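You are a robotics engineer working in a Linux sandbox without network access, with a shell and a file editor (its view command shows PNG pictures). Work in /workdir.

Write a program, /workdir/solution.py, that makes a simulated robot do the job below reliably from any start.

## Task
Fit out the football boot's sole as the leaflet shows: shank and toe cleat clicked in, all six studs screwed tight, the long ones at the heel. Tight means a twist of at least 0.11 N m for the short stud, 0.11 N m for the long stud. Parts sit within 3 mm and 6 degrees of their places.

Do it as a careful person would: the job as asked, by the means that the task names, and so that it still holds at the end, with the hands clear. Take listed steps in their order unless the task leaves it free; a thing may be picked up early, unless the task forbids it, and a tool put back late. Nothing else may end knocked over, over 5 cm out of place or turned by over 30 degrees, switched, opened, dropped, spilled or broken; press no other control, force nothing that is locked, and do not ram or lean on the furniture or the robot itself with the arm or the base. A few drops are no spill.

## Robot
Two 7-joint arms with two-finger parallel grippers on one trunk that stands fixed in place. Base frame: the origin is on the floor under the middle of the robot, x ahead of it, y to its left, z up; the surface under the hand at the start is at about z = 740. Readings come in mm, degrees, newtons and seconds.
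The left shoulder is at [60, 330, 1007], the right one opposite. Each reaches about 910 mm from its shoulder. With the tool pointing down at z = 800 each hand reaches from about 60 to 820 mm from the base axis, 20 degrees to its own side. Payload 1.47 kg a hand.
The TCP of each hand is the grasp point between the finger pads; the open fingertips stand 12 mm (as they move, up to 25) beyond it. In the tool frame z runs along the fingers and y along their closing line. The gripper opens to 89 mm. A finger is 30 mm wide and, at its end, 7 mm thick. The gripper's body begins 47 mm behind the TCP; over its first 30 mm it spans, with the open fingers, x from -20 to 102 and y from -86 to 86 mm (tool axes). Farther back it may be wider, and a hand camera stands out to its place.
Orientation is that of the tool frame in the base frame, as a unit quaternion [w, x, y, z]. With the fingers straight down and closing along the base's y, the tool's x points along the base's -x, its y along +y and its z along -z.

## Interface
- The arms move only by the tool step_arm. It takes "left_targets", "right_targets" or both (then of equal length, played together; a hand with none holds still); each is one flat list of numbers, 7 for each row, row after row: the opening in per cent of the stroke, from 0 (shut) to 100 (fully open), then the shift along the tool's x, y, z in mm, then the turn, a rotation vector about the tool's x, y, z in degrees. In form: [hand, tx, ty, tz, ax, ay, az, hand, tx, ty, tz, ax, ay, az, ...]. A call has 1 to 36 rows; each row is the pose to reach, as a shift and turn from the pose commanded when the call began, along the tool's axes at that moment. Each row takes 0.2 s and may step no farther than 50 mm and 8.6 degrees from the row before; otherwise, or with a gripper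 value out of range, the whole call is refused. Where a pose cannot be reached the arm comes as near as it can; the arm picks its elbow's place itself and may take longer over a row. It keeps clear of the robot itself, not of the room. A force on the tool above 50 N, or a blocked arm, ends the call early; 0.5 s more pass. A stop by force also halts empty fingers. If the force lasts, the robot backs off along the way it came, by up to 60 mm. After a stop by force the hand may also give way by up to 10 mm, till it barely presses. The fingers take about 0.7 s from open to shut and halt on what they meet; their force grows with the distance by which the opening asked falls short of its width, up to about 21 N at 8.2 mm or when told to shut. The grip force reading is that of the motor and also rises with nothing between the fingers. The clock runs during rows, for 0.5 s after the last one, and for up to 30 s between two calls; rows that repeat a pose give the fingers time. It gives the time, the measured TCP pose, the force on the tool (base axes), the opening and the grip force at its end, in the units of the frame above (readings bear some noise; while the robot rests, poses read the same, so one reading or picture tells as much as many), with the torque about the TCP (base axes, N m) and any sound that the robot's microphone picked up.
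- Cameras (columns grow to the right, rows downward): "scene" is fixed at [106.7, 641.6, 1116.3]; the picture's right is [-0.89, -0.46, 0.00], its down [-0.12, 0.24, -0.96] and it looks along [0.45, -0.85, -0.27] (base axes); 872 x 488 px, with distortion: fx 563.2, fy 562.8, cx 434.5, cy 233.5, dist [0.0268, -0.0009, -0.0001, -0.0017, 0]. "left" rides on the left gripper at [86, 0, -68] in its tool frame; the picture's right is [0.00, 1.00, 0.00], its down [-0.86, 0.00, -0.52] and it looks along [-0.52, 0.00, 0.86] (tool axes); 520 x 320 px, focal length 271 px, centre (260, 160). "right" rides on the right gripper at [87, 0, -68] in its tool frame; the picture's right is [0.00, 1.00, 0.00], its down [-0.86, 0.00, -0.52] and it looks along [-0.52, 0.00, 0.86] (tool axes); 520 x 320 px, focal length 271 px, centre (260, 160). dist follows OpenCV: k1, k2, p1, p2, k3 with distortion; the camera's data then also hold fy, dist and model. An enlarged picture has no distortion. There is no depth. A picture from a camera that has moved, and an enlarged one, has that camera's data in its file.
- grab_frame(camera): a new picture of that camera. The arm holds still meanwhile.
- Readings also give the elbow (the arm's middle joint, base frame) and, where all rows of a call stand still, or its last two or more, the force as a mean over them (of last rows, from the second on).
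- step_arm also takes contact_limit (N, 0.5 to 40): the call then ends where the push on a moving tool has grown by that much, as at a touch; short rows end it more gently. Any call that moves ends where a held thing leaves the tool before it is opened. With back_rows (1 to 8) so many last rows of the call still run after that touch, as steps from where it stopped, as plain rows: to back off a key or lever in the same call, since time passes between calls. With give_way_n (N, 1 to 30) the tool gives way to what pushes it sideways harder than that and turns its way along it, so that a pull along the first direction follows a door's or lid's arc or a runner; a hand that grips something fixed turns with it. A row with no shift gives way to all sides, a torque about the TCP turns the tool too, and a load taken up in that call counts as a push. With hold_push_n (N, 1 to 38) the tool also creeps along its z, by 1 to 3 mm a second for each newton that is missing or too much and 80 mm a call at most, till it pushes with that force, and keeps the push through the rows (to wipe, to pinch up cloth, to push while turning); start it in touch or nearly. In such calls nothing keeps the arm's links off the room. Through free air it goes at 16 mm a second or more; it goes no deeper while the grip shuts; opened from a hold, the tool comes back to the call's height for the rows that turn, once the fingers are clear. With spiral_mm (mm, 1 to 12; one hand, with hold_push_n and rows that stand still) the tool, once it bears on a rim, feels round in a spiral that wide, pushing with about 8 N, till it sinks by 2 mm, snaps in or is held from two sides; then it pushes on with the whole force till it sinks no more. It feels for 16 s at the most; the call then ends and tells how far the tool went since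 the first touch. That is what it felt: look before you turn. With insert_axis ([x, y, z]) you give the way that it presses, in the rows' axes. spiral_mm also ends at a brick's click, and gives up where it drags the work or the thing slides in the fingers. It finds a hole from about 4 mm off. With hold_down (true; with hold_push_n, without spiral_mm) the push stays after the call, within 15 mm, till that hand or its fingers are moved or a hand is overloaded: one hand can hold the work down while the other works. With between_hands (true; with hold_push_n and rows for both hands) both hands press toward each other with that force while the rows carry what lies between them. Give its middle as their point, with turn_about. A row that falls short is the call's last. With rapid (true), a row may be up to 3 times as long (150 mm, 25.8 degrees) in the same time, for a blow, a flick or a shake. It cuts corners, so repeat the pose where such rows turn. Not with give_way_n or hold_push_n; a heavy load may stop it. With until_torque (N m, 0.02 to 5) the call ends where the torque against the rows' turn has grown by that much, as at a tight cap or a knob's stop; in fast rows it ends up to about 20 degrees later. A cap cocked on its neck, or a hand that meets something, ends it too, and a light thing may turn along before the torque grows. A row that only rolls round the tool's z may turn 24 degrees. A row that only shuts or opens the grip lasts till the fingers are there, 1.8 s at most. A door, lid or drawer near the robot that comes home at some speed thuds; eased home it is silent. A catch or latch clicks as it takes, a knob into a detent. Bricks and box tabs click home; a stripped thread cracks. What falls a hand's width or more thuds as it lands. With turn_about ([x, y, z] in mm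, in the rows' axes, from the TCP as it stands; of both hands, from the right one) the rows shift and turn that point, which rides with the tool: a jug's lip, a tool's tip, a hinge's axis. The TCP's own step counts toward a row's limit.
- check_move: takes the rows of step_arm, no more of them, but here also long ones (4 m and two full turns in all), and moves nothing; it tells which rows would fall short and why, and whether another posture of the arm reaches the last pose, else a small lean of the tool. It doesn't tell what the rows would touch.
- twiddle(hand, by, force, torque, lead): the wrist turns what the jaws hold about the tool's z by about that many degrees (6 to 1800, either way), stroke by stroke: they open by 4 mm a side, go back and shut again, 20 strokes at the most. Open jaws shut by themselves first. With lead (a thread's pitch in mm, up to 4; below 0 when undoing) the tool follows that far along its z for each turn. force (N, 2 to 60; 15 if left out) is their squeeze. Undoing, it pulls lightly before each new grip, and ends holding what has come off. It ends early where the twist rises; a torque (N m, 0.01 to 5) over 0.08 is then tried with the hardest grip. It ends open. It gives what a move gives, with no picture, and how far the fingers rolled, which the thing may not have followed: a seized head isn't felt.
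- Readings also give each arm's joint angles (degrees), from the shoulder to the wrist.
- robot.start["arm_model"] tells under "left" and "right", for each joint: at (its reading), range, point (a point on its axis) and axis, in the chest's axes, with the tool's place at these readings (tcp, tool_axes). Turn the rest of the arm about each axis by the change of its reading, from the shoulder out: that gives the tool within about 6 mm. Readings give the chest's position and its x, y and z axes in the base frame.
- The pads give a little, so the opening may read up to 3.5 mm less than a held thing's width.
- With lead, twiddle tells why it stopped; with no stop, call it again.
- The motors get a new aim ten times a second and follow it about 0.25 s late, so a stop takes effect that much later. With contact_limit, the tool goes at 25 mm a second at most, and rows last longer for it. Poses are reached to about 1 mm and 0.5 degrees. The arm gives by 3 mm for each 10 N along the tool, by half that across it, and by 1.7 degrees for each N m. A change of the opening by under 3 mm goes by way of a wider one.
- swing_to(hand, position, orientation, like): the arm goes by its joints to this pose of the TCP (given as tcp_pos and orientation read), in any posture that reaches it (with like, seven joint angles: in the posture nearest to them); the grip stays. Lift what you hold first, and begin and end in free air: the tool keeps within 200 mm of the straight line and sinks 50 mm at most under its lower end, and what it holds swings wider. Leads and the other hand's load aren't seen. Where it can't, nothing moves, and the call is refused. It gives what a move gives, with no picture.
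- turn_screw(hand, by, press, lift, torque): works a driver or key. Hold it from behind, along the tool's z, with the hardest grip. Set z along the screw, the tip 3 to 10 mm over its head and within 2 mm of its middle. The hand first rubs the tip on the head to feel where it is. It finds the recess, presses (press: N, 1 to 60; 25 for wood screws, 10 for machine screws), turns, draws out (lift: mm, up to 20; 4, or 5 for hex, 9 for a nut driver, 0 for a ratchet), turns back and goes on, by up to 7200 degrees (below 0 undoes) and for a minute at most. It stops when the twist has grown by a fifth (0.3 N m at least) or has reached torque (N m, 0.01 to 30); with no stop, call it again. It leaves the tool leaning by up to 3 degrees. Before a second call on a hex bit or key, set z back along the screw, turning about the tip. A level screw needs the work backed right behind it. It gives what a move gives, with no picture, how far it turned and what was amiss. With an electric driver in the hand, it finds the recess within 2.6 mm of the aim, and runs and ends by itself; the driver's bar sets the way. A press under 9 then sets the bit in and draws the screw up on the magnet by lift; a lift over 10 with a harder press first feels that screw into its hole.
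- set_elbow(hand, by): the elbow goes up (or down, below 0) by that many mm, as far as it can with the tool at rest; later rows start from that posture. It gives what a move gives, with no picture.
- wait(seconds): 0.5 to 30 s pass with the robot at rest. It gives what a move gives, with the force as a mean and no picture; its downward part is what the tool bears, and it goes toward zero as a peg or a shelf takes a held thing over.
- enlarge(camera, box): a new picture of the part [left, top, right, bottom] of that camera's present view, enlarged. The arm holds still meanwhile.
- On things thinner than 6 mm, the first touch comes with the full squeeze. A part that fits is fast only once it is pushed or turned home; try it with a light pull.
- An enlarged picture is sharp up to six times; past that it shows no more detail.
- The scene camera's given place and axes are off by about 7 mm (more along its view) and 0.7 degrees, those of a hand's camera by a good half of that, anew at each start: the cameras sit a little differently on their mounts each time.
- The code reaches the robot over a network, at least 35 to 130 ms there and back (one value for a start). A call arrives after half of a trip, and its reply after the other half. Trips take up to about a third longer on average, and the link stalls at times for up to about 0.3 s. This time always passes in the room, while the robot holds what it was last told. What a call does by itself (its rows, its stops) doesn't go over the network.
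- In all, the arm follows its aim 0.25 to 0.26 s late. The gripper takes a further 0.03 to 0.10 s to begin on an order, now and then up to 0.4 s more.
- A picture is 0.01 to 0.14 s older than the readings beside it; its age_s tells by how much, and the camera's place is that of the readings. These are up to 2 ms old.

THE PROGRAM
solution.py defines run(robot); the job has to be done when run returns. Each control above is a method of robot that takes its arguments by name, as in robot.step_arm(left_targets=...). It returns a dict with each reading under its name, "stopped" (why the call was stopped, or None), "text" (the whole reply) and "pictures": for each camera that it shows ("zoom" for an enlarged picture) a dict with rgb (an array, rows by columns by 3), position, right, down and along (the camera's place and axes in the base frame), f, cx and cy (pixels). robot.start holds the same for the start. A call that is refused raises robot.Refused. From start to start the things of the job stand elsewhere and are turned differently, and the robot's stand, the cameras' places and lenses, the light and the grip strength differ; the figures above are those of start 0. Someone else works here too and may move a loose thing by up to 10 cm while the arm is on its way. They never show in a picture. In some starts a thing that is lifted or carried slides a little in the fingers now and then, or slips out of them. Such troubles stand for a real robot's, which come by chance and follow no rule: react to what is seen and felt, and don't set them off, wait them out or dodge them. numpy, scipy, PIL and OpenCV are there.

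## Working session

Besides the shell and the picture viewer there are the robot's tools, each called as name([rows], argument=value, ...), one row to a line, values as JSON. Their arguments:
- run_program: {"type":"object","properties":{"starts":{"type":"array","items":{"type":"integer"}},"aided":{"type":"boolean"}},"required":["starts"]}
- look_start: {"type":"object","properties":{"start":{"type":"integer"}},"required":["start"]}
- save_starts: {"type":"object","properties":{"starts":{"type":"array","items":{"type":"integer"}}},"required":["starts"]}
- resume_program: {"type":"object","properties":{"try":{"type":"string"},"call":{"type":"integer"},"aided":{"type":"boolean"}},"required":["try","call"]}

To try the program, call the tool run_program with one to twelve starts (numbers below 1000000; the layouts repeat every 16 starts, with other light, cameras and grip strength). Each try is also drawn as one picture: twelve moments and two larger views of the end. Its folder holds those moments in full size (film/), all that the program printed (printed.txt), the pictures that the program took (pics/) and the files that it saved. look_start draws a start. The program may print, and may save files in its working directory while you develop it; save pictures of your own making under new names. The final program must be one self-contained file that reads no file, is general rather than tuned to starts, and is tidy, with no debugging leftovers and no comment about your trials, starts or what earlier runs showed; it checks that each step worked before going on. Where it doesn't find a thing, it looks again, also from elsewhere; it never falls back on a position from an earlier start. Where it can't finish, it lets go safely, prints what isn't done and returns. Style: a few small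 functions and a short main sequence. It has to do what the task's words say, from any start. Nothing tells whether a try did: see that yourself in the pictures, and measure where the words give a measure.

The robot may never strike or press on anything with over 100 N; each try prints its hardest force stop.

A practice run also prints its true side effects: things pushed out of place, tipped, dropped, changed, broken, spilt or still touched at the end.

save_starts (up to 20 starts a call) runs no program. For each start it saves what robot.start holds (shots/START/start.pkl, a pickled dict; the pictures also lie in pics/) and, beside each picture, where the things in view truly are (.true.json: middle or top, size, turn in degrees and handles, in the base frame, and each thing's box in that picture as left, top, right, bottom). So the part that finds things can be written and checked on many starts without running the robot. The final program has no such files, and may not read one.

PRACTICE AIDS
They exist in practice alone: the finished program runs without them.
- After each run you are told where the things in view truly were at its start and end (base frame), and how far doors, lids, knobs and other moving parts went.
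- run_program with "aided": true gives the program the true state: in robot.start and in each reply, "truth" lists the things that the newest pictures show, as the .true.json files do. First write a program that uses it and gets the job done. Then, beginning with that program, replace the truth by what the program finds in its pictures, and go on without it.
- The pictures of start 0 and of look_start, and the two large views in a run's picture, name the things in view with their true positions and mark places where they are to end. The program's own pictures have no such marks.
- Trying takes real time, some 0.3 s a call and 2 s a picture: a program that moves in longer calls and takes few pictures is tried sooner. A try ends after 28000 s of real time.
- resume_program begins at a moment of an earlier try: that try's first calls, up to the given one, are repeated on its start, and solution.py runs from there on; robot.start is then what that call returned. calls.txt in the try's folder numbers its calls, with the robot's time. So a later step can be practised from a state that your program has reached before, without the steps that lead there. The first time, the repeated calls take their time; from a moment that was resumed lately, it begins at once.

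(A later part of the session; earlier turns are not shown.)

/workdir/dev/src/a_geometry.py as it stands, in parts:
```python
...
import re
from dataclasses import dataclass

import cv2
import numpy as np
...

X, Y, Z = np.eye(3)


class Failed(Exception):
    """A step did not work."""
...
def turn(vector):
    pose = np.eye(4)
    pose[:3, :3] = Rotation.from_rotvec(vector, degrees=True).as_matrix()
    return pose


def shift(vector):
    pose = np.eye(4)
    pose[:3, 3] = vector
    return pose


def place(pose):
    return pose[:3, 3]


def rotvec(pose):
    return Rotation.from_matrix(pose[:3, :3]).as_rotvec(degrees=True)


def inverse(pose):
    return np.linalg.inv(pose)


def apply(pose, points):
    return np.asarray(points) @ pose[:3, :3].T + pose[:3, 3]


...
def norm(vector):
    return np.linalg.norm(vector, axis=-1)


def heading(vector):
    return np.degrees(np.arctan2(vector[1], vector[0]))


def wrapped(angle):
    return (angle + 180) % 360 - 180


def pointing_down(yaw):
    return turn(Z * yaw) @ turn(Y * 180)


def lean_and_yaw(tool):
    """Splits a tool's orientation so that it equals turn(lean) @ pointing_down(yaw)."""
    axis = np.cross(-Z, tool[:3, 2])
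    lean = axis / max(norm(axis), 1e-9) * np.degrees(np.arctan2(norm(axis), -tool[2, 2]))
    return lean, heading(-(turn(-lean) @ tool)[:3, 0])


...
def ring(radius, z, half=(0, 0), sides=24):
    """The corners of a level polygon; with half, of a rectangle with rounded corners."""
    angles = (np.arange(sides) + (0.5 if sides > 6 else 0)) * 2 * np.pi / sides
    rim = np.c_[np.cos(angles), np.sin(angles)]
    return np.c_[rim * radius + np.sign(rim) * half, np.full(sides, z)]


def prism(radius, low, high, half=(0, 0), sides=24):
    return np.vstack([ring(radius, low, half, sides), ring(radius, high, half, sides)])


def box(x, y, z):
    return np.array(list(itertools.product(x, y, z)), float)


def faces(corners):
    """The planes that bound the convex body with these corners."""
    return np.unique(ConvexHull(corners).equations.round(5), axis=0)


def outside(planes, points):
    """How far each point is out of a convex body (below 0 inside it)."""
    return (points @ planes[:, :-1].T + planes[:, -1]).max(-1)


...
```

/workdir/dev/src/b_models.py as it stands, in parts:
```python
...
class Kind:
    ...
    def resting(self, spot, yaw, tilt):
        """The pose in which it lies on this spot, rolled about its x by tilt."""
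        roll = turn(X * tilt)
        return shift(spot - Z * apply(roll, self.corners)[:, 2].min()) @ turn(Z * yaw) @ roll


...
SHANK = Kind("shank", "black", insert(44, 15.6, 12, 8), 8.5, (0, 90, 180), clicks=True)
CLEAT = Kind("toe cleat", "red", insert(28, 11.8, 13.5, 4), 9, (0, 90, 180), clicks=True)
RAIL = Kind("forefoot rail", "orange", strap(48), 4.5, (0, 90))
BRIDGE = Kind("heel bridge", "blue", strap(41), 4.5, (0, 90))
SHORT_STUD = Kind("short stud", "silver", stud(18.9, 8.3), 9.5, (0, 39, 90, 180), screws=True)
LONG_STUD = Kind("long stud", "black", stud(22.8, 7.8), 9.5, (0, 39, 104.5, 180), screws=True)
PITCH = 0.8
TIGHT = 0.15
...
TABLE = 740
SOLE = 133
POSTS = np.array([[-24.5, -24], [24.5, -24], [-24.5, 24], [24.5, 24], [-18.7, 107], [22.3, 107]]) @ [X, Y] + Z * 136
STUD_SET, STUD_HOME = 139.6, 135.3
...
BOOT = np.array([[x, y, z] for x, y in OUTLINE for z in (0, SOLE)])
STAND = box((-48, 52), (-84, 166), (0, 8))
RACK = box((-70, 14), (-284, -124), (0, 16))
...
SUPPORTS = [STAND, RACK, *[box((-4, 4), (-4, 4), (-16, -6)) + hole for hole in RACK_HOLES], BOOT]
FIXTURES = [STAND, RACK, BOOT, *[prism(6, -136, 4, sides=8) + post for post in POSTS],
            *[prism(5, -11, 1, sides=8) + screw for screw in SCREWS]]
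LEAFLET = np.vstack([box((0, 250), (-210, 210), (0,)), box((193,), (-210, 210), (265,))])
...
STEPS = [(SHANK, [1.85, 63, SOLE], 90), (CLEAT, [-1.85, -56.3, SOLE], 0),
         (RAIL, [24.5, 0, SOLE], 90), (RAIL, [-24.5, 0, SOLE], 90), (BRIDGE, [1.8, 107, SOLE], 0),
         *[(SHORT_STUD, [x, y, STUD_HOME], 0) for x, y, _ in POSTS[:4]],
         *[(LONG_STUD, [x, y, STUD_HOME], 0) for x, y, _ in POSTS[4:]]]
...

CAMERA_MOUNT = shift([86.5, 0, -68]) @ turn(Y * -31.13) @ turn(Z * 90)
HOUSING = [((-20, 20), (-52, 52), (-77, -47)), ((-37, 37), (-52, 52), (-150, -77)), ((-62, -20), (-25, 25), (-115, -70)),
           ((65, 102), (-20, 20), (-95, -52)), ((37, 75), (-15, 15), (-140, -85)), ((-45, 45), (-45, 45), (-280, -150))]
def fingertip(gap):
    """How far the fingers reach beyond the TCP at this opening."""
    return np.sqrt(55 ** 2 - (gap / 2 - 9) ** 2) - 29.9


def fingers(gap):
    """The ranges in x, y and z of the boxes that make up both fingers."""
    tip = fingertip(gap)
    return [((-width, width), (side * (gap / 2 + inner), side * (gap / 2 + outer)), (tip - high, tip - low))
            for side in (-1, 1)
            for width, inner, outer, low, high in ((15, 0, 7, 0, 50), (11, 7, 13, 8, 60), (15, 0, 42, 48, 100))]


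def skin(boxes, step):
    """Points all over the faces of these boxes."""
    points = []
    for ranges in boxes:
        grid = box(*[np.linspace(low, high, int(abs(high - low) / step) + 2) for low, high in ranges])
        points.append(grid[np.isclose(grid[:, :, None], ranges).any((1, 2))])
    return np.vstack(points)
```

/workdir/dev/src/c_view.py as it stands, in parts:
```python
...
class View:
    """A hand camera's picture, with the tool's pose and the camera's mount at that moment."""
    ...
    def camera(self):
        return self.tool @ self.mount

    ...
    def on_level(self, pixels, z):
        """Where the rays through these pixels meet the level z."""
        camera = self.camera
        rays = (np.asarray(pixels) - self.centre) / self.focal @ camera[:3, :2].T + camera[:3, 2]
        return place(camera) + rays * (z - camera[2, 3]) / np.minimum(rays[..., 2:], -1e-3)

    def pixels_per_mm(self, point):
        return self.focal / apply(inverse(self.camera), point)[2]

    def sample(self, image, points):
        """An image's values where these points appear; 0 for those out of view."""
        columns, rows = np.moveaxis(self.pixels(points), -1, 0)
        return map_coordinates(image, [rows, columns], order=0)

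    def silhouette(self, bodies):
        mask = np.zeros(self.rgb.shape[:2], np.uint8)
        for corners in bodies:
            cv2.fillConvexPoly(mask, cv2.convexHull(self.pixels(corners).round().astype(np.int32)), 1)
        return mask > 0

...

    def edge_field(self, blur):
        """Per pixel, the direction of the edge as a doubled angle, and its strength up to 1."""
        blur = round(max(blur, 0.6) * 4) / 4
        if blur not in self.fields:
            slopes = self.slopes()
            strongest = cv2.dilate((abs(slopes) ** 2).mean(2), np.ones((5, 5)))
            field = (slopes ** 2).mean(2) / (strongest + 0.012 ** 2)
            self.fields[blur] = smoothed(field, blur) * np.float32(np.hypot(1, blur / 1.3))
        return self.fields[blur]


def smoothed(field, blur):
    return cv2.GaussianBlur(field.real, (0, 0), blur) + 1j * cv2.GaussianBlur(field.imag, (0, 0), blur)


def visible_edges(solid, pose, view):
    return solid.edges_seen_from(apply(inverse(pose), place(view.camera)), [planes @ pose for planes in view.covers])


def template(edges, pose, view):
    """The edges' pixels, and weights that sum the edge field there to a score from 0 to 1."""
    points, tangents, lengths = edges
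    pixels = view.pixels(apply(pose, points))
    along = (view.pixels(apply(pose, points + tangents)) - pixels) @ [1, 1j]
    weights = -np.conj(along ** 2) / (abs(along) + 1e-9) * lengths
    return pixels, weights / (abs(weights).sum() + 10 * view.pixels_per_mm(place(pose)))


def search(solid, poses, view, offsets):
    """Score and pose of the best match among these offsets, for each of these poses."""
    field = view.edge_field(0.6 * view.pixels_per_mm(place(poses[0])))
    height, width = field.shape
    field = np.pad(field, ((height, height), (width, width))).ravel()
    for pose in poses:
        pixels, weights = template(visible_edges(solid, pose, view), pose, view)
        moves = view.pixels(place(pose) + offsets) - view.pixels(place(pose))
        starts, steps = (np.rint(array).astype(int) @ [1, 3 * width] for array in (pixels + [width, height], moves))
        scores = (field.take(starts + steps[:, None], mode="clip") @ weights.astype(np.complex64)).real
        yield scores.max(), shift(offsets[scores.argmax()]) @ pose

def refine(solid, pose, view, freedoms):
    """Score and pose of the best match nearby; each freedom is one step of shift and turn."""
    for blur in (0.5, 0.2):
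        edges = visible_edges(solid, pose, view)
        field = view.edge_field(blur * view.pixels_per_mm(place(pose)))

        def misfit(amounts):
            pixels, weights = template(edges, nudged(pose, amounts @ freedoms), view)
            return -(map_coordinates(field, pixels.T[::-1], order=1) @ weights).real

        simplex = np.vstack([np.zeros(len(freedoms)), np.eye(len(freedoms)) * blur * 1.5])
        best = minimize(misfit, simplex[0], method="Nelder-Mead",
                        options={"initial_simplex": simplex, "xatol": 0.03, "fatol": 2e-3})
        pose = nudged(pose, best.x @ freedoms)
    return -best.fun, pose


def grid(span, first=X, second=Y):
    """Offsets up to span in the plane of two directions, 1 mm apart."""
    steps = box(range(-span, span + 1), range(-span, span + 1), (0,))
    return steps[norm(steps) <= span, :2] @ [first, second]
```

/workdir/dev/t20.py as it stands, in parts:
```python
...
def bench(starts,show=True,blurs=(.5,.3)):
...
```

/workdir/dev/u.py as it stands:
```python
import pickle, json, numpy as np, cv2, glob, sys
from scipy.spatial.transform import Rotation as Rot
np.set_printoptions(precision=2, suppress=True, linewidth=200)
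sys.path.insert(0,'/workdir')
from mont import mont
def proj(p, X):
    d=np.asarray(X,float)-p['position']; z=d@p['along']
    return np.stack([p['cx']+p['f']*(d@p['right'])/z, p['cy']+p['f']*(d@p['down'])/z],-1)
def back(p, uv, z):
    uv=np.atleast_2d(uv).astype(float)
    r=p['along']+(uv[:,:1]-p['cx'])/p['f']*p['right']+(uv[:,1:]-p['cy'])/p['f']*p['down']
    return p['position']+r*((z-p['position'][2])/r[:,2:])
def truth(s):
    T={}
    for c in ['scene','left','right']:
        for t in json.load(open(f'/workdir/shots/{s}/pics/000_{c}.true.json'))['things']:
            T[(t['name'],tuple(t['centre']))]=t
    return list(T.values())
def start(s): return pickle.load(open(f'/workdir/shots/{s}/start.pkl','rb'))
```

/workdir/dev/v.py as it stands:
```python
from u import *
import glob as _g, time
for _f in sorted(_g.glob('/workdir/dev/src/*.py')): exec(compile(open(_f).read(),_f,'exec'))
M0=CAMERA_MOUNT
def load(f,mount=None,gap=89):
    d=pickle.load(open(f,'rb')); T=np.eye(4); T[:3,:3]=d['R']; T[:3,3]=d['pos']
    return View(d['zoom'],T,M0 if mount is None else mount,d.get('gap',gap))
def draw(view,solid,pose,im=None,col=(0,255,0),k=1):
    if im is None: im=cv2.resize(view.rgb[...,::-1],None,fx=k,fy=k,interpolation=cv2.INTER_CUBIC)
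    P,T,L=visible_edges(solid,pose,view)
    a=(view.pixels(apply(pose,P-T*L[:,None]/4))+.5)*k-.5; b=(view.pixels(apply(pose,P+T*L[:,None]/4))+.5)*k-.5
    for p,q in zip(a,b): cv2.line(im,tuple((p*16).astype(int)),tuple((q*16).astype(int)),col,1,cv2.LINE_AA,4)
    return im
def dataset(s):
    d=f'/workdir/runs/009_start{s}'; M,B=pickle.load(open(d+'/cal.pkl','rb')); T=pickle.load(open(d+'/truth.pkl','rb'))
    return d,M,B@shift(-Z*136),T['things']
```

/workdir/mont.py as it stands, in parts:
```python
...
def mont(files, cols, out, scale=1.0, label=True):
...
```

```bash
cd /workdir/dev; rm src/d_spots.py; python3 - <<'E'
s=open('src/c_view.py').read()
a=s.index('    def edge_field'); b=s.index('def smoothed')
s=s[:a]+'''    def edge_field(self, blur):
        """Per pixel, the direction of the sharp edge nearby as a doubled angle, and its strength up to about 1."""
        if not self.fields:
            slopes = self.slopes()
            steep = norm(slopes) / np.sqrt(3)
            sharp = np.maximum(steep - norm(smoothed(slopes, 2.5)) / np.sqrt(3), 0).astype(np.float32)
            crest = sharp ** 2 / (cv2.dilate(sharp, np.ones((3, 3))) ** 2 + 0.008 ** 2)
            self.fields[0] = (crest * (slopes ** 2).mean(2) / (steep ** 2 + 1e-9)).astype(np.complex64)
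        blur = round(max(blur, 0.75) * 4) / 4
        if blur not in self.fields:
            field = smoothed(self.fields[0], blur) * np.float32(np.hypot(1, blur / 0.65))
            self.fields[blur] = 1.2 * field / np.sqrt(abs(field) ** 2 + 0.5)
        return self.fields[blur]

    def colours(self, table_tint):
        """Masks of the pixels that have each colour, judged against the table's own tint."""
        red, blue = np.moveaxis(self.tint - table_tint, -1, 0)
        light = self.light.mean(2)
        dark = light < np.percentile(light, 75) - 0.9
        grey = (abs(red + 0.03) < 0.17) & (abs(blue - 0.08) < 0.2)
        return {"table": (np.hypot(red, blue) < 0.045) & ~dark, "black": grey & dark, "silver": grey & ~dark,
                "orange": (red > 0.22) & (blue < -0.2), "red": (red > 0.3) & (blue > -0.15),
                "blue": (red < -0.22) & (blue > 0.36)}

    def knots(self, allowed, least):
        """The pixels round which edges run in all directions, as they do on a small part, clearest first."""
        slopes = self.slopes()
        squares = slopes ** 2 / np.sqrt(abs(slopes) ** 2 + 0.04 ** 2).mean(2, keepdims=True) ** 2
        strength = cv2.GaussianBlur(abs(squares).mean(2), (0, 0), 5.5) - abs(smoothed(squares.mean(2), 5.5))
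        rows, columns = np.nonzero((strength == cv2.dilate(strength, np.ones((11, 11)))) & (strength > least) & allowed)
        return np.c_[columns, rows][np.argsort(-strength[rows, columns])]


def share(mask, size):
    """Per pixel, how much of the square round it lies in the mask."""
    return cv2.blur(mask.astype(np.float32), (size, size))


'''+s[b:]
s=s.replace("abs(weights).sum() + 10 * view","abs(weights).sum() + 40 * view")
s=s.replace("for blur in (0.5, 0.2):","for blur in (0.55, 0.25):")
s=s.replace('''def grid(span''','''def best_fit(solid, poses, view, offsets, freedoms):
    """Score and pose of the best match near any of these poses."""
    found = sorted(search(solid, poses, view, offsets), key=first, reverse=True)
    return max((refine(solid, pose, view, freedoms) for _, pose in found[:4]), key=first)


def grid(span''').replace("first=X, second=Y","across=X, along=Y").replace("[first, second]","[across, along]")
open('src/c_view.py','w').write(s)
s=open('src/a_geometry.py').read()
s=s.replace("from dataclasses import dataclass\n","from dataclasses import dataclass\nfrom operator import itemgetter\n").replace("X, Y, Z = np.eye(3)\n","X, Y, Z = np.eye(3)\nfirst = itemgetter(0)\n")
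s=s.replace('''def pointing_down''','''def tilt_of(axis):
    return np.degrees(np.arctan2(norm(axis[:2]), axis[2]))


def near(pose, other, distance, angle):
    return norm(place(pose) - place(other)) < distance and norm(rotvec(inverse(pose) @ other)) < angle


def pointing_down''')
s=s.replace('''    lean = axis / max(norm(axis), 1e-9) * np.degrees(np.arctan2(norm(axis), -tool[2, 2]))''','''    lean = axis / max(norm(axis), 1e-9) * tilt_of(-tool[:3, 2])''')
s=s.replace('''def outside(''','''def column(corners, yaw=0):
    """The planes of an upright column that holds these corners. Heights over its top count double."""
    normals = np.vstack([apply(turn(Z * (yaw + 11.25)), ring(1, 0, sides=16)), 2 * Z])
    return np.c_[normals, -(corners @ normals.T).max(0)]


def outside(''')
open('src/a_geometry.py','w').write(s)
s=open('src/b_models.py').read()
s=s.replace("(11, 7, 13, 8, 60)","(11, 7, 13, 11, 60)")
s=s.replace("PITCH = 0.8","KINDS = [SHANK, CLEAT, RAIL, BRIDGE, SHORT_STUD, LONG_STUD]\nPITCH = 0.8")
s=s.replace("CAMERA_MOUNT =","STROKE = 89\nCAMERA_MOUNT =")
s=s.replace('''def skin(boxes, step):''','''def skin(boxes, step):''')
s+='''@lru_cache
def finger_skin(gap):
    boxes = fingers(gap)
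    return np.vstack([skin(boxes[0::3] + boxes[1::3], 6), skin(boxes[2::3], 15)])


HOUSING_SKIN = skin(HOUSING, 20)


'''
open('src/b_models.py','w').write(s)
s=open('src/a_geometry.py').read()
s=s.replace("from operator","from functools import lru_cache\nfrom operator")
open('src/a_geometry.py','w').write(s)
E
cat > src/d_arm.py <<'E'
# ---------------------------------------------------------------- the arms

CRUISE = TABLE + 220


class Arm:
    """One arm with its gripper and its camera."""

    def __init__(self, robot, side):
        self.robot, self.side, self.sign = robot, side, 1 if side == "left" else -1
        self.shoulder = np.array([60, 330 * self.sign, 1007])
        self.mount, self.table_tint, self.opening = CAMERA_MOUNT, None, STROKE
        self.parking = shift([300, 420 * self.sign, 1050]) @ pointing_down(100 * self.sign)
        self.other = None
        self.read(robot.start)

    def read(self, reply):
        self.reply, self.gap = reply, reply[f"{self.side}_finger_gap"]
        self.tool = shift(reply[f"{self.side}_tcp_pos"])
        self.tool[:3, :3] = Rotation.from_quat(np.roll(reply[f"{self.side}_orientation"], -1)).as_matrix()
        return reply["stopped"]

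    def bearing(self, point):
        return heading(point - self.shoulder)

    def wrist_roll(self, tool):
        """About how far the last joint is from the middle of its range."""
        return wrapped(lean_and_yaw(tool)[1] - self.bearing(place(tool)) - 180)

    def spare_reach(self, tool):
        wrist = place(tool) - 247 * tool[:3, 2] - self.shoulder
        along = wrist @ tool[:3, 2]
        return 649 - np.hypot(along, norm(wrist - along * tool[:3, 2]) - 76)

    def strain(self, tool):
        """What it costs to hold this pose: more when stretched, tilted, twisted or far across; inf out of reach."""
        spare = min(self.spare_reach(tool), self.spare_reach(shift(Z * 60) @ tool))
        roll = abs(self.wrist_roll(tool))
        if spare < 5 or roll > 150:
            return np.inf
        return (max(50 - spare, 0) / 15 + max(roll - 100, 0) / 25 + roll / 500 + tilt_of(-tool[:3, 2]) / 15
                + max(-self.sign * tool[1, 3], 0) / 150)

    def path_to(self, goal, step):
        """Poses on the straight way to the goal, turning the way that the wrist's range allows."""
        (lean, yaw), (last_lean, last_yaw) = lean_and_yaw(self.tool), lean_and_yaw(goal)
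        start, way, swing = place(self.tool), place(goal) - place(self.tool), wrapped(last_yaw - yaw)
        if abs(swing) > 20:
            joint = self.sign * self.reply[f"{self.side}_joint angles"][6]
            swing = (self.wrist_roll(goal) - joint - wrapped(self.wrist_roll(self.tool) - joint)
                     + self.bearing(place(goal)) - self.bearing(start))
        count = int(max(norm(way) / step, (abs(swing) + norm(last_lean - lean)) / 8)) + 1
        return [shift(start + way * part) @ turn(lean + (last_lean - lean) * part) @ pointing_down(yaw + swing * part)
                for part in np.arange(1, count + 1) / count]

    def follow(self, poses, **options):
        """Plays these poses as one call, and tells why it stopped, if it did."""
        rows = [[100 * self.opening / STROKE, *place(step), *rotvec(step)] for step in inverse(self.tool) @ poses]
        return self.read(self.robot.step_arm(**{f"{self.side}_targets": np.ravel(rows).tolist()}, **options))

    def go(self, goal, step=45):
        path = self.path_to(goal, step)
        for start in range(0, len(path), 20):
            leg = path[start:start + 20]
            if self.follow(leg + leg[-1:]):
                raise Failed(f"the {self.side} arm was stopped: {self.reply['stopped']}")

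    def settle(self, goal):
        """Goes to the goal and corrects until it is there exactly."""
        for _ in range(5):
            self.go(goal, 20)
            if near(self.tool, goal, 0.3, 0.25):
                return
        if not near(self.tool, goal, 1.5, 1.5):
            raise Failed(f"the {self.side} arm fell short")

    def feel(self, goal, force, step):
        """Creeps towards the goal, and tells whether something stopped it."""
        return self.follow(self.path_to(goal, max(step, norm(place(goal) - place(self.tool)) / 34)) + [goal],
                           contact_limit=force)

    def rise(self, height):
        self.go(shift(Z * height) @ self.tool)

    def travel(self, goal):
        """Goes to the goal over the top of everything on the table, with the other arm out of the way."""
        if goal is not self.parking:
            self.other.park()
        if not near(self.tool, goal, 20, 15):
            if self.tool[2, 3] < CRUISE - 2:
                self.rise(CRUISE - self.tool[2, 3])
            if goal[2, 3] < CRUISE:
                self.go(shift(Z * (CRUISE - goal[2, 3])) @ goal)
        self.go(goal)

    def park(self):
        if not near(self.tool, self.parking, 20, 15):
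            self.travel(self.parking)
            self.read(self.robot.set_elbow(hand=self.side, by=300))

    def grip(self, opening):
        self.opening = min(opening, STROKE)
        self.follow([self.tool] * 3)

    def holds_something(self):
        return self.opening == 0 and self.gap > 4

    def heard(self, sound):
        return bool(re.search(f"heard:.*{sound}", self.reply["text"]))

    def picture(self):
        return View(self.robot.grab_frame(camera=self.side)["pictures"][self.side], self.tool, self.mount, self.gap)

    def close_up(self, points):
        """An enlarged picture of the room that these points span."""
        wide = View(self.robot.start["pictures"][self.side], self.tool, self.mount, self.gap)
        pixels = np.clip(wide.pixels(points), 0, wide.rgb.shape[1::-1])
        if np.ptp(pixels, axis=0).min() < 12:
            raise Failed("the place is out of the camera's view")
        reply = self.robot.enlarge(camera=self.side, box=[round(float(edge)) for edge in (*pixels.min(0), *pixels.max(0))])
        return View(reply["pictures"]["zoom"], self.tool, self.mount, self.gap)

    def close_up_round(self, point, radius):
        return self.close_up(point + ring(max(radius, 30), 0) @ (self.tool @ self.mount)[:3, :3].T)

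    def aim(self, target, roll, distance, lean=0):
        """Brings the camera to this distance from the target, leaning outwards as far as it must to get there."""
        bearing = self.bearing(target)
        sight = place(CAMERA_MOUNT) + distance * apply(turn(Y * -27), Z)
        for angle in range(lean, 45, 4):
            tool = turn(Z * bearing) @ turn(Y * -angle) @ pointing_down(180 + self.sign * roll)
            tool = shift(target - apply(tool, sight)) @ tool
            tool[2, 3] = max(tool[2, 3], CRUISE)
            if self.spare_reach(tool) > 20:
                self.opening = STROKE
                return self.travel(tool)
        raise Failed("that view is out of reach")


E
cat > src/e_boot.py <<'E'
# ---------------------------------------------------------------- finding the boot, and how the cameras sit

def brass_spots(view, level):
    """The middles, in pixels, of the brass patches that are the size of a post at this level."""
    light = view.light.mean(2)
    red, blue = np.moveaxis(view.tint - np.median(view.tint[light >= np.percentile(light, 85)], axis=0), -1, 0)
    brass = cv2.morphologyEx(((blue < -0.3) & (red > -0.05) & (red < 0.5)).astype(np.uint8), cv2.MORPH_CLOSE, np.ones((3, 3)))
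    for contour in cv2.findContours(brass, cv2.RETR_EXTERNAL, cv2.CHAIN_APPROX_NONE)[0]:
        moments = cv2.moments(cv2.convexHull(contour))
        if moments["m00"] > 20 and contour.min() > 0 and (contour < np.subtract(light.shape[::-1], 1)).all():
            middle = np.array([moments["m10"], moments["m01"]]) / moments["m00"]
            if 70 < moments["m00"] / view.pixels_per_mm(view.on_level(middle, level)) ** 2 < 260:
                yield middle


def match_posts(view):
    """The boot's rough pose, the posts seen and their pixels; None unless five or more show."""
    level = TABLE + POSTS[0, 2]
    pixels = np.array(list(brass_spots(view, level))).reshape(-1, 2)
    spots, matches = view.on_level(pixels, level), []
    for (toe, heel), (front, back) in itertools.product(itertools.permutations(spots, 2), (POSTS[[0, 5]], POSTS[[1, 4]])):
        if abs(norm(heel - toe) / norm(back - front) - 1) < 0.12:
            boot = shift((toe + heel) / 2) @ turn(Z * (heading(heel - toe) - heading(back - front))) @ shift(-(front + back) / 2)
            gaps = norm(apply(boot, POSTS)[:, None] - spots)
            seen = gaps.min(1) < 10
            if seen.sum() >= 5:
                matches.append((np.minimum(gaps.min(1), 10).sum(), boot, POSTS[seen], pixels[gaps.argmin(1)[seen]]))
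    return min(matches, key=first)[1:] if matches else None


def find_boot(arms):
    for (x, y), arm in itertools.product([(520, 0), (620, 0), (420, 0), (520, 200), (520, -200)], arms):
        with suppress(Failed):
            arm.aim(np.array([x, y, TABLE + SOLE]), -60, 300)
            match = match_posts(arm.picture())
            if match:
                return match[0]
    raise Failed("the boot was not found")


def sightings_of_posts(arm, boot):
    """Views of the posts from five sides, each with the posts and their pixels."""
    middle, sightings = apply(boot, POSTS[[0, 5]].mean(0)), []
    for roll, lean in ((-130, 0), (-70, 25), (0, 0), (50, 0), (110, 25), (25, 15), (-40, 10), (-100, 10)):
        with suppress(Failed):
            arm.aim(middle, roll, 200, lean)
            view = arm.close_up(apply(boot, box((-48, 48), (-48, 130), (SOLE,))))
            match = match_posts(view)
            if match:
                sightings.append((view, *match[1:]))
        if len(sightings) == 5:
            break
    if len(sightings) < 3:
        raise Failed(f"the {arm.side} camera could not be calibrated")
    return sightings


def calibrate(arms, rough):
    """Fits the boot's pose and both cameras' mounts to the posts, and returns the boot's pose."""
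    sightings = [sightings_of_posts(arm, rough) for arm in arms]
    spread = np.array([4, 4, 7, 0.4, 0.4, 0.4] * 2 + [50, 50, 1, 20])

    def boot_for(changes):
        return shift(changes[12:15]) @ rough @ turn(Z * changes[15])

    def misfits(changes):
        errors = [0.15 * changes / spread]
        for arm, seen, change in zip(arms, sightings, changes[:12].reshape(2, 6)):
            arm.mount = CAMERA_MOUNT @ shift(change[:3]) @ turn(change[3:])
            for view, posts, pixels in seen:
                view.mount, posts = arm.mount, apply(boot_for(changes), posts)
                errors.append((view.pixels(posts) - pixels).ravel() / view.pixels_per_mm(posts[0]))
        return np.concatenate(errors)

    best = least_squares(misfits, np.zeros(16), loss="soft_l1", f_scale=0.25).x
    if np.median(abs(misfits(best))) > 0.6:
        raise Failed("the views of the boot disagree")
    return boot_for(best)


E
cat > src/f_bench.py <<'E'
# ---------------------------------------------------------------- what lies on the table

CELL = 4
ON_THE_LEVEL = np.diag([1, 1, 1, 4, 4, 4])[[0, 1, 5]]
ANY_WAY = np.diag([1, 1, 1, 4, 4, 4])
GOOD_MATCH = 0.36


@dataclass(eq=False)
class Part:
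    kind: Kind
    pose: np.ndarray
    score: float = 0

    @property
    def corners(self):
        return apply(self.pose, self.kind.corners)

    @property
    def tilt(self):
        return tilt_of(self.pose[:3, 2])


class Bench:
    """The boot, the leaflet, the bare table and the parts, as last seen."""

    def __init__(self, boot):
        self.boot, self.level = boot, boot[2, 3]
        self.loose, self.fitted, self.failed_grasps = [], [], []
        self.leaflet = []
        self.cells = place(boot) + box(range(-360, 360, CELL), range(-500, 600, CELL), (0,)).reshape(720 // CELL, -1, 3)
        self.bare = np.zeros(self.cells.shape[:2], bool)
        self.supports = [(column(body)[:-1] @ inverse(boot), self.level + body[:, 2].max()) for body in SUPPORTS]

    def level_under(self, point):
        return [self.level, *[level for planes, level in self.supports if outside(planes, point) < 0]][-1]

    def levels_along(self, view, point, span):
        """The places on the camera's ray through this point where a part could rest."""
        pixel = view.pixels(point)
        levels = {level for planes, level in self.supports if outside(planes, view.on_level(pixel, level + 8)) < span / 2}
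        return [view.on_level(pixel, level + 8) - Z * 8 for level in {self.level, *levels} if abs(level + 8 - point[2]) < 40]

    def obstacles(self, but=None):
        """The planes of everything that the gripper must keep off."""
        parts = [part for part in self.loose + self.fitted if part is not but]
        return [np.array([[0, 0, 2, -2 * self.level]]), *self.leaflet,
                *[column(body) @ inverse(self.boot) for body in FIXTURES],
                *[column(part.corners, heading(part.pose[:3, 0])) for part in parts]]

    def missing(self):
        """The kinds of which fewer have been found than the leaflet shows."""
        known = [part.kind for part in self.loose + self.fitted]
        return [kind for kind in KINDS if known.count(kind) < [step[0] for step in STEPS].count(kind)]

    def note(self, part):
        self.loose = [other for other in self.loose if norm(place(other.pose) - place(part.pose)) > 12] + [part]

    def find_leaflet(self):
        """Puts the leaflet where the bare table behind the boot ends along a line of its width."""
        strip = box((-16, -6, 10, 30), range(-200, 201, 20), (0,))
        places = place(self.boot) + box(range(80, 280, CELL), range(-260, 340, 10), (0,))
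        found = []
        for yaw in range(-14, 15, 2):
            cells = (places[:, None] + apply(turn(Z * yaw), strip) - self.cells[0, 0]) / CELL
            scores = map_coordinates(self.bare * 1.0, [cells[..., 0], cells[..., 1]], order=0) @ -np.sign(strip[:, 0])
            found.append((scores.max() * 2 / len(strip), shift(places[scores.argmax()]) @ turn(Z * yaw)))
        score, pose = max(found, key=first)
        self.leaflet = [faces(apply(pose, LEAFLET))] if score > 0.4 else []

    def open_spots(self, arms, point):
        """A few roomy places on the table, not too far from the point, that both arms reach."""
        room = cv2.distanceTransform(np.pad(self.bare, 1).astype(np.uint8), cv2.DIST_L2, 5)[1:-1, 1:-1] * CELL
        cells, room = self.cells[::5, ::5].reshape(-1, 3), room[::5, ::5].ravel()
        for part in self.loose:
            room = np.minimum(room, norm(cells - place(part.pose)) - part.kind.radius)
        costs = (np.maximum(75 - room, 0) * 8 + norm(cells - point) / 4
                 + np.maximum(130 - outside(self.supports[-1][0], cells), 0) * 3
                 + sum(np.maximum(norm((cells - arm.shoulder)[:, :2]) - 620, 0) * 3 for arm in arms))
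        costs[room < 30] = np.inf
        spots = []
        while len(spots) < 3 and costs.min() < np.inf:
            spots.append(cells[costs.argmin()])
            costs[norm(cells - spots[-1]) < 70] = np.inf
        return spots


def identify(bench, arm, kinds, point, span):
    """The part of one of these kinds that a close look shows within span of the point, or None."""
    view = arm.close_up_round(point, max(kind.radius for kind in kinds) + span * 0.7)
    colours, found = view.colours(arm.table_tint), []
    for kind, spot in itertools.product(kinds, bench.levels_along(view, point, span)):
        for tilt in kind.tilts:
            period = 360 if tilt % 180 else kind.period
            poses = [kind.resting(spot, yaw, tilt) for yaw in np.arange(0, period, 85 / kind.radius)]
            freedoms = ANY_WAY if spot[2] > bench.level + SOLE / 2 else ON_THE_LEVEL
            score, pose = best_fit(kind.solid, poses, view, grid(span), freedoms)
            part = Part(kind, pose, score)
            inside = view.silhouette([part.corners])
            if (score > GOOD_MATCH and abs(bench.level_under(place(pose)) - spot[2]) < 1
                    and colours[kind.colour][inside].mean() > (0.6 if kind.colour == "silver" else 0.3)):
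                found.append((score, part))
    return max(found, key=first)[1] if found else None


def scan(bench, arm, least=0.45):
    """Takes a wide picture, notes the bare table in it and looks closely at whatever may be a missing part."""
    view = arm.picture()
    hidden = view.silhouette([*view.fingers, apply(bench.boot, BOOT)])
    stands = view.silhouette([apply(bench.boot, body) for body in (STAND, RACK)])
    if arm.table_tint is None:
        around = view.silhouette([apply(bench.boot, box((-130, 110), (-120, 300), (0,)))])
        arm.table_tint = np.median(view.tint[around & ~hidden & ~stands], axis=0)
    colours = view.colours(arm.table_tint)
    table = cv2.morphologyEx(colours.pop("table").astype(np.uint8), cv2.MORPH_OPEN, np.ones((7, 7))) > 0
    bench.bare |= view.sample((table & ~hidden & ~stands).astype(np.uint8), bench.cells) > 0
    sole = view.silhouette([apply(bench.boot, BOOT[1::2])]) & ~view.silhouette(view.fingers)
    posts = view.silhouette([apply(bench.boot, prism(6, -3, 4) + post) for post in POSTS])
    clear = share(hidden & ~sole | posts, 9) < 0.01
    grounded = share((table | stands) & ~hidden | sole, 51) > 0.35
    shares = {name: share(mask, 11) for name, mask in colours.items()}
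    for column, row in view.knots(clear & grounded & (sum(shares.values()) > 0.6), least):
        known = view.silhouette([part.corners for part in bench.loose + bench.fitted])
        vivid = [name for name in ("orange", "red", "blue") if shares[name][row, column] > 0.15]
        kinds = [kind for kind in bench.missing() if kind.colour in (vivid or ("black", "silver"))]
        point = view.on_level([column, row], bench.level + 8 + SOLE * sole[row, column])
        if kinds and share(known, 7)[row, column] < 0.01 and view.pixels_per_mm(point) > 0.5:
            part = identify(bench, arm, kinds, point, round(max(kind.radius for kind in kinds) / 2 + 11))
            if part:
                bench.note(part)


def viewpoints(bench, arms, round_number):
    """Arm, target and wrist roll of views that cover the table; they differ from round to round."""
    spread, twist = 1 + round_number % 3 * 0.3, (0, 70, -70)[round_number % 3]
    return [(arm, place(bench.boot) + [x, 40 + arm.sign * y * spread, 0], np.clip(roll + twist, -130, 130))
            for arm in arms for x, y, roll in ((90, 0, 50), (90, 250, 0), (-110, 250, -60), (-120, 0, -120))]


def survey(bench, arms):
    for arm, target, roll in viewpoints(bench, arms, 0):
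        with suppress(Failed):
            arm.aim(target, roll, 340)
            scan(bench, arm)
    bench.find_leaflet()


def hunt(bench, arms, kind, last_seen):
    """Looks round, from where the part was last seen outwards, until one of this kind is known."""
    nearest = min(arms, key=lambda arm: norm(last_seen - arm.shoulder) - 200 * near(arm.other.tool, arm.other.parking, 20, 15))
    views = [(0.45, (nearest, np.array([*last_seen[:2], bench.level]), 0))]
    for number, least in enumerate((0.45, 0.38, 0.32)):
        views += [(least, view) for view in sorted(viewpoints(bench, arms, number), key=lambda view: norm(view[1] - last_seen))]
    for least, (arm, target, roll) in views:
        if any(part.kind is kind for part in bench.loose):
            return
        with suppress(Failed):
            arm.aim(target, roll, 340)
            scan(bench, arm, least)


E
cat > src/g_plan.py <<'E'
# ---------------------------------------------------------------- choosing how to move a part

PITCHES = (0, -10, 10, -20, 20, -30, 30, -39, 39)
LEANING = 41


@dataclass
class Move:
    """An arm takes a part at the tool pose grasp, and puts it at the pose target."""
    arm: Arm
    part: Part
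    grasp: np.ndarray
    width: float
    opening: float
    target: np.ndarray
    cost: float

    @property
    def held(self):
        return inverse(self.grasp) @ self.part.pose


def crowding(obstacles, tool, width, opening):
    """What it costs to have the gripper this near to things as it shuts or opens; inf if it would touch them."""
    fingers_at = apply(tool, np.vstack([finger_skin(round(width)), finger_skin(round(opening))]))
    housing_at = apply(tool, HOUSING_SKIN)
    room = np.inf
    for planes in obstacles:
        if outside(planes, place(tool) - Z * 100) < 300:
            room = min(room, outside(planes, fingers_at).min(), outside(planes, housing_at).min() - 6)
            if room < 1.2:
                return np.inf
    return max(4 - room, 0)


def square_frames(part):
    """Poses at the part's middle whose y axes are the lines along which fingers shut squarely on it."""
    if part.tilt < 20:
        return [part.pose @ turn(Z * yaw) for yaw in range(0, 360, part.kind.period)]
    return [shift(place(part.pose)) @ turn(Z * (heading(part.pose[:3, 0]) + yaw)) for yaw in (90, 270)]


def any_frames(part):
    """The same, and others that turn the part in the fingers or lean sideways."""
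    turns = range(0, 360, 15 if part.kind.screws else 90)
    return [square_frames(part)[0] @ turn(Z * yaw) @ turn(X * roll) for yaw in turns for roll in (0, -8, 8, -16, 16)]


def grasps(bench, arms, part, frames):
    """Cost, arm, tool pose and width of the ways to shut the fingers on the part, cheapest first."""
    options = []
    for frame, pitch, arm in itertools.product(frames, PITCHES, arms):
        across = apply(inverse(frame), part.corners)[:, 1]
        width = np.ptp(across)
        middle = frame @ turn(Y * (180 + pitch)) @ shift([0, across.min() + width / 2, -fingertip(width)])
        cost = arm.strain(middle) + abs(frame[2, 1]) * 10 + 0.5 * (not near(arm.tool, middle, 120, 15))
        cost += 3 * sum(near(middle, failed, 25, 14) for failed in bench.failed_grasps)
        if cost < np.inf:
            options += [(cost + abs(aside) / 8 + abs(depth - 3.5) / 6 + 1.5 * (depth < 3), arm, middle @ shift([aside, 0, depth]), width)
                        for aside in (0, -4, 4, -8, 8, -11, 11) for depth in (2, 3, 4.5, 6, 7.5)]
    return sorted(options, key=first)


def best_move(bench, arms, part, frames, targets, surcharge=lambda target: 0):
    """The cheapest way to take the part and put it at one of the targets, or None."""
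    obstacles, best, tries = bench.obstacles(but=part), None, 0
    for cost, arm, grasp, width in grasps(bench, arms, part, frames):
        if best and (cost > best.cost or tries > 40):
            break
        extra, opening = min((crowding(obstacles, grasp, width, width + margin) + 8 / margin, width + margin) for margin in (14, 7))
        if extra == np.inf:
            continue
        tries += bool(best)
        tools = [target @ inverse(part.pose) @ grasp for target in targets]
        for strain, index in sorted((arm.strain(tool), index) for index, tool in enumerate(tools)):
            total = cost + extra + strain
            if total >= (best.cost if best else np.inf):
                break
            total += crowding(obstacles, tools[index], width, width + 5)
            if total < (best.cost if best else np.inf):
                total += surcharge(index)
            if total < (best.cost if best else np.inf):
                best = Move(arm, part, grasp, width, opening, targets[index], total)
    return best


def direct_move(bench, arms, part, goal):
    """A move straight to the part's place on the sole, or None."""
    if part.tilt < 60:
        turns = range(0, 360, 30 if part.kind.screws else 180)
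        return best_move(bench, arms, part, square_frames(part), [goal @ turn(Z * yaw) for yaw in turns])


def relay_move(bench, arms, part, goal):
    """A move to an open spot from where the part is easier to take, more upright if that can be done; or None."""
    kind, spots = part.kind, bench.open_spots(arms, place(part.pose))
    side = 1 if part.pose[2, 1] > 0 else -1
    raised = LEANING if part.tilt < 130 else 115
    choices = [(square_frames(part), side * raised)] * (part.tilt > 60) + [(any_frames(part), side * part.tilt)]
    for frames, tilt in choices:
        targets = [kind.resting(spot, yaw, tilt) for spot in spots for yaw in range(0, 360, 30)]

        @lru_cache
        def cost_from_there(index):
            if abs(tilt) > 60 or not kind.screws and tilt == side * LEANING:
                return 0
            onward = direct_move(bench, arms, Part(kind, targets[index]), goal)
            return onward.cost if onward else 30

        move = best_move(bench, arms, part, frames, targets, cost_from_there)
        if move:
            return move


E
cat > t23.py <<'E'
from v import *
class R:
    def __init__(s): s.start=start(0)
def setup(s):
    BO={0:(593,-121),1:(443,29),2:(593,-71),3:(493,-21),4:(493,-121),5:(543,29),6:(443,29),7:(643,-21),8:(443,29),9:(543,-71),10:(443,29),11:(593,-21),12:(493,29),13:(493,-71),14:(543,-121),15:(443,-71)}
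    r=R(); arms=[Arm(r,'left'),Arm(r,'right')]; arms[0].other,arms[1].other=arms[1],arms[0]
    b=Bench(shift([*BO[s],740.]))
    return r,arms,b
if __name__=='__main__':
  ims=[]
  for s in map(int,sys.argv[1:]):
    r,arms,b=setup(s); d,M,B,T=dataset(s)
    b.missing=lambda:[]
    for a,m in zip(arms,M):
        for k in range(4):
            a.picture=lambda: load(f'{d}/s_{a.side}{k}.pkl',m); scan(b,a)
    t0=time.time(); b.find_leaflet()
    L=[t for t in T if t['name']=='leaflet'][0]
    print('layout',s,'leaflet out-of true front corners',[round(outside(b.leaflet[0],apply(shift([*L['centre'][:2],741])@turn(Z*(L['yaw']+90)),[-96,y,0]))) for y in(-210,210)] if b.leaflet else None,'%.1fs'%(time.time()-t0))
    HEAD={(3,-31):58,(3,-2):88,(4,102):-170,(4,43):133,(5,-81):-171,(12,-62):3,(13,175):-95,(13,-20):-85,(15,-7):84}
    for t in T:
        k=[k for k in KINDS if k.name in t['name']]
        if not k: continue
        k=k[0]; tilt=min(k.tilts,key=lambda x:abs(x-t['tilt'])); yaw=t['yaw']+90*(k is CLEAT)
        if tilt: yaw=HEAD[s,int(t['yaw'])]+90
        p=k.resting(np.array([*t['centre'][:2],750. if t['foot_top_z'][0]>745 else 740.]),yaw,tilt)
        if tilt: p=shift(-p[:3,2]*[1,1,0]*(0.3 if k is SHORT_STUD else 2.3))@p
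        b.loose.append(Part(k,p))
    im=np.stack([b.bare*120]*3,-1).astype(np.uint8)
    for k,xyz,yaw in STEPS:
        goal=b.boot@shift([xyz[0],xyz[1],(STUD_SET if k.screws else xyz[2])+k.grip_height])@turn(Z*yaw)
        part=[p for p in b.loose if p.kind is k][0]
        for n in range(4):
            t0=time.time(); m=direct_move(b,arms,part,goal); how='direct'
            if not m: m=relay_move(b,arms,part,goal); how='relay'
            if not m: print('  NO PLAN',k.name,place(part.pose)-place(b.boot),part.tilt); break
            tl=m.target@inverse(m.held); h=place(m.held)
            if how=='relay' or m.cost>5 or time.time()-t0>3: print(f'  {k.name:13s} t{part.tilt:3.0f} at {(place(part.pose)-place(b.boot))[:2].round()} {how} {m.arm.side:5s} cost {m.cost:.1f} tilt {tilt_of(-m.grasp[:3,2]):.0f}->{tilt_of(-tl[:3,2]):.0f} roll {m.arm.wrist_roll(m.grasp):.0f}->{m.arm.wrist_roll(tl):.0f} side {-h[0]:.0f} depth {fingertip(m.width)-h[2]:.1f} w {m.width:.1f}/{m.opening:.0f} to {place(m.target).round()} t{tilt_of(m.target[:3,2]):.0f} {time.time()-t0:.1f}s')
            b.loose.remove(part)
            if how=='direct': break
            c=((place(m.target)-b.cells[0,0])/CELL).astype(int); cv2.circle(im,(c[1],c[0]),3,(0,0,255),-1)
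            part=Part(k,k.resting(np.array([*place(m.target)[:2],740]),heading(m.target[:3,0]),min(k.tilts,key=lambda x:abs(x-tilt_of(m.target[:3,2]))))); b.loose.append(part)
        if part in b.loose: b.loose.remove(part)
        b.fitted.append(Part(k,b.boot@shift([xyz[0],xyz[1],xyz[2]+k.grip_height])@turn(Z*yaw)))
    ims.append(im)
  mont(ims,2,f'../m{1+(sys.argv[1]!="3")}.png',2)
E
sed -i 's/^from dataclasses/from contextlib import suppress\nfrom dataclasses/' src/a_geometry.py
export OMP_NUM_THREADS=1 OPENBLAS_NUM_THREADS=1
python3 t23.py 3 4 5 7 > /tmp/a 2>&1 & python3 t23.py 12 13 14 15 > /tmp/b 2>&1; wait; cat /tmp/a /tmp/b
```

```text
layout 3 leaflet out-of true front corners [5, 4] 0.2s
Traceback (most recent call last):
  File "/workdir/dev/t23.py", line 35, in <module>
    if not m: m=relay_move(b,arms,part,goal); how='relay'
                ~~~~~~~~~~^^^^^^^^^^^^^^^^^^
  File "/workdir/dev/src/g_plan.py", line 99, in relay_move
    choices = [(square_frames(part), side * raised)] * (part.tilt > 60) + [(any_frames(part), side * part.tilt)]
              ~~~~~~~~~~~~~~~~~~~~~~~~~~~~~~~~~~~~~~~^~~~~~~~~~~~~~~~~~
TypeError: can't multiply sequence by non-int of type 'numpy.bool'
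layout 12 leaflet out-of true front corners [3, 10] 0.2s
  heel bridge   t  0 at [-80. 200.] direct left  cost 5.0 tilt 0->0 roll 83->24 side -0 depth 2.0 w 20.8/35 to [495. 136. 878.] t0 0.7s
  short stud    t  0 at [-78. -75.] direct left  cost 5.4 tilt 20->20 roll -81->63 side -0 depth 3.0 w 16.8/31 to [468.  53. 889.] t0 2.5s
Traceback (most recent call last):
  File "/workdir/dev/t23.py", line 35, in <module>
    if not m: m=relay_move(b,arms,part,goal); how='relay'
                ~~~~~~~~~~^^^^^^^^^^^^^^^^^^
  File "/workdir/dev/src/g_plan.py", line 99, in relay_move
    choices = [(square_frames(part), side * raised)] * (part.tilt > 60) + [(any_frames(part), side * part.tilt)]
              ~~~~~~~~~~~~~~~~~~~~~~~~~~~~~~~~~~~~~~~^~~~~~~~~~~~~~~~~~
TypeError: can't multiply sequence by non-int of type 'numpy.bool'
```

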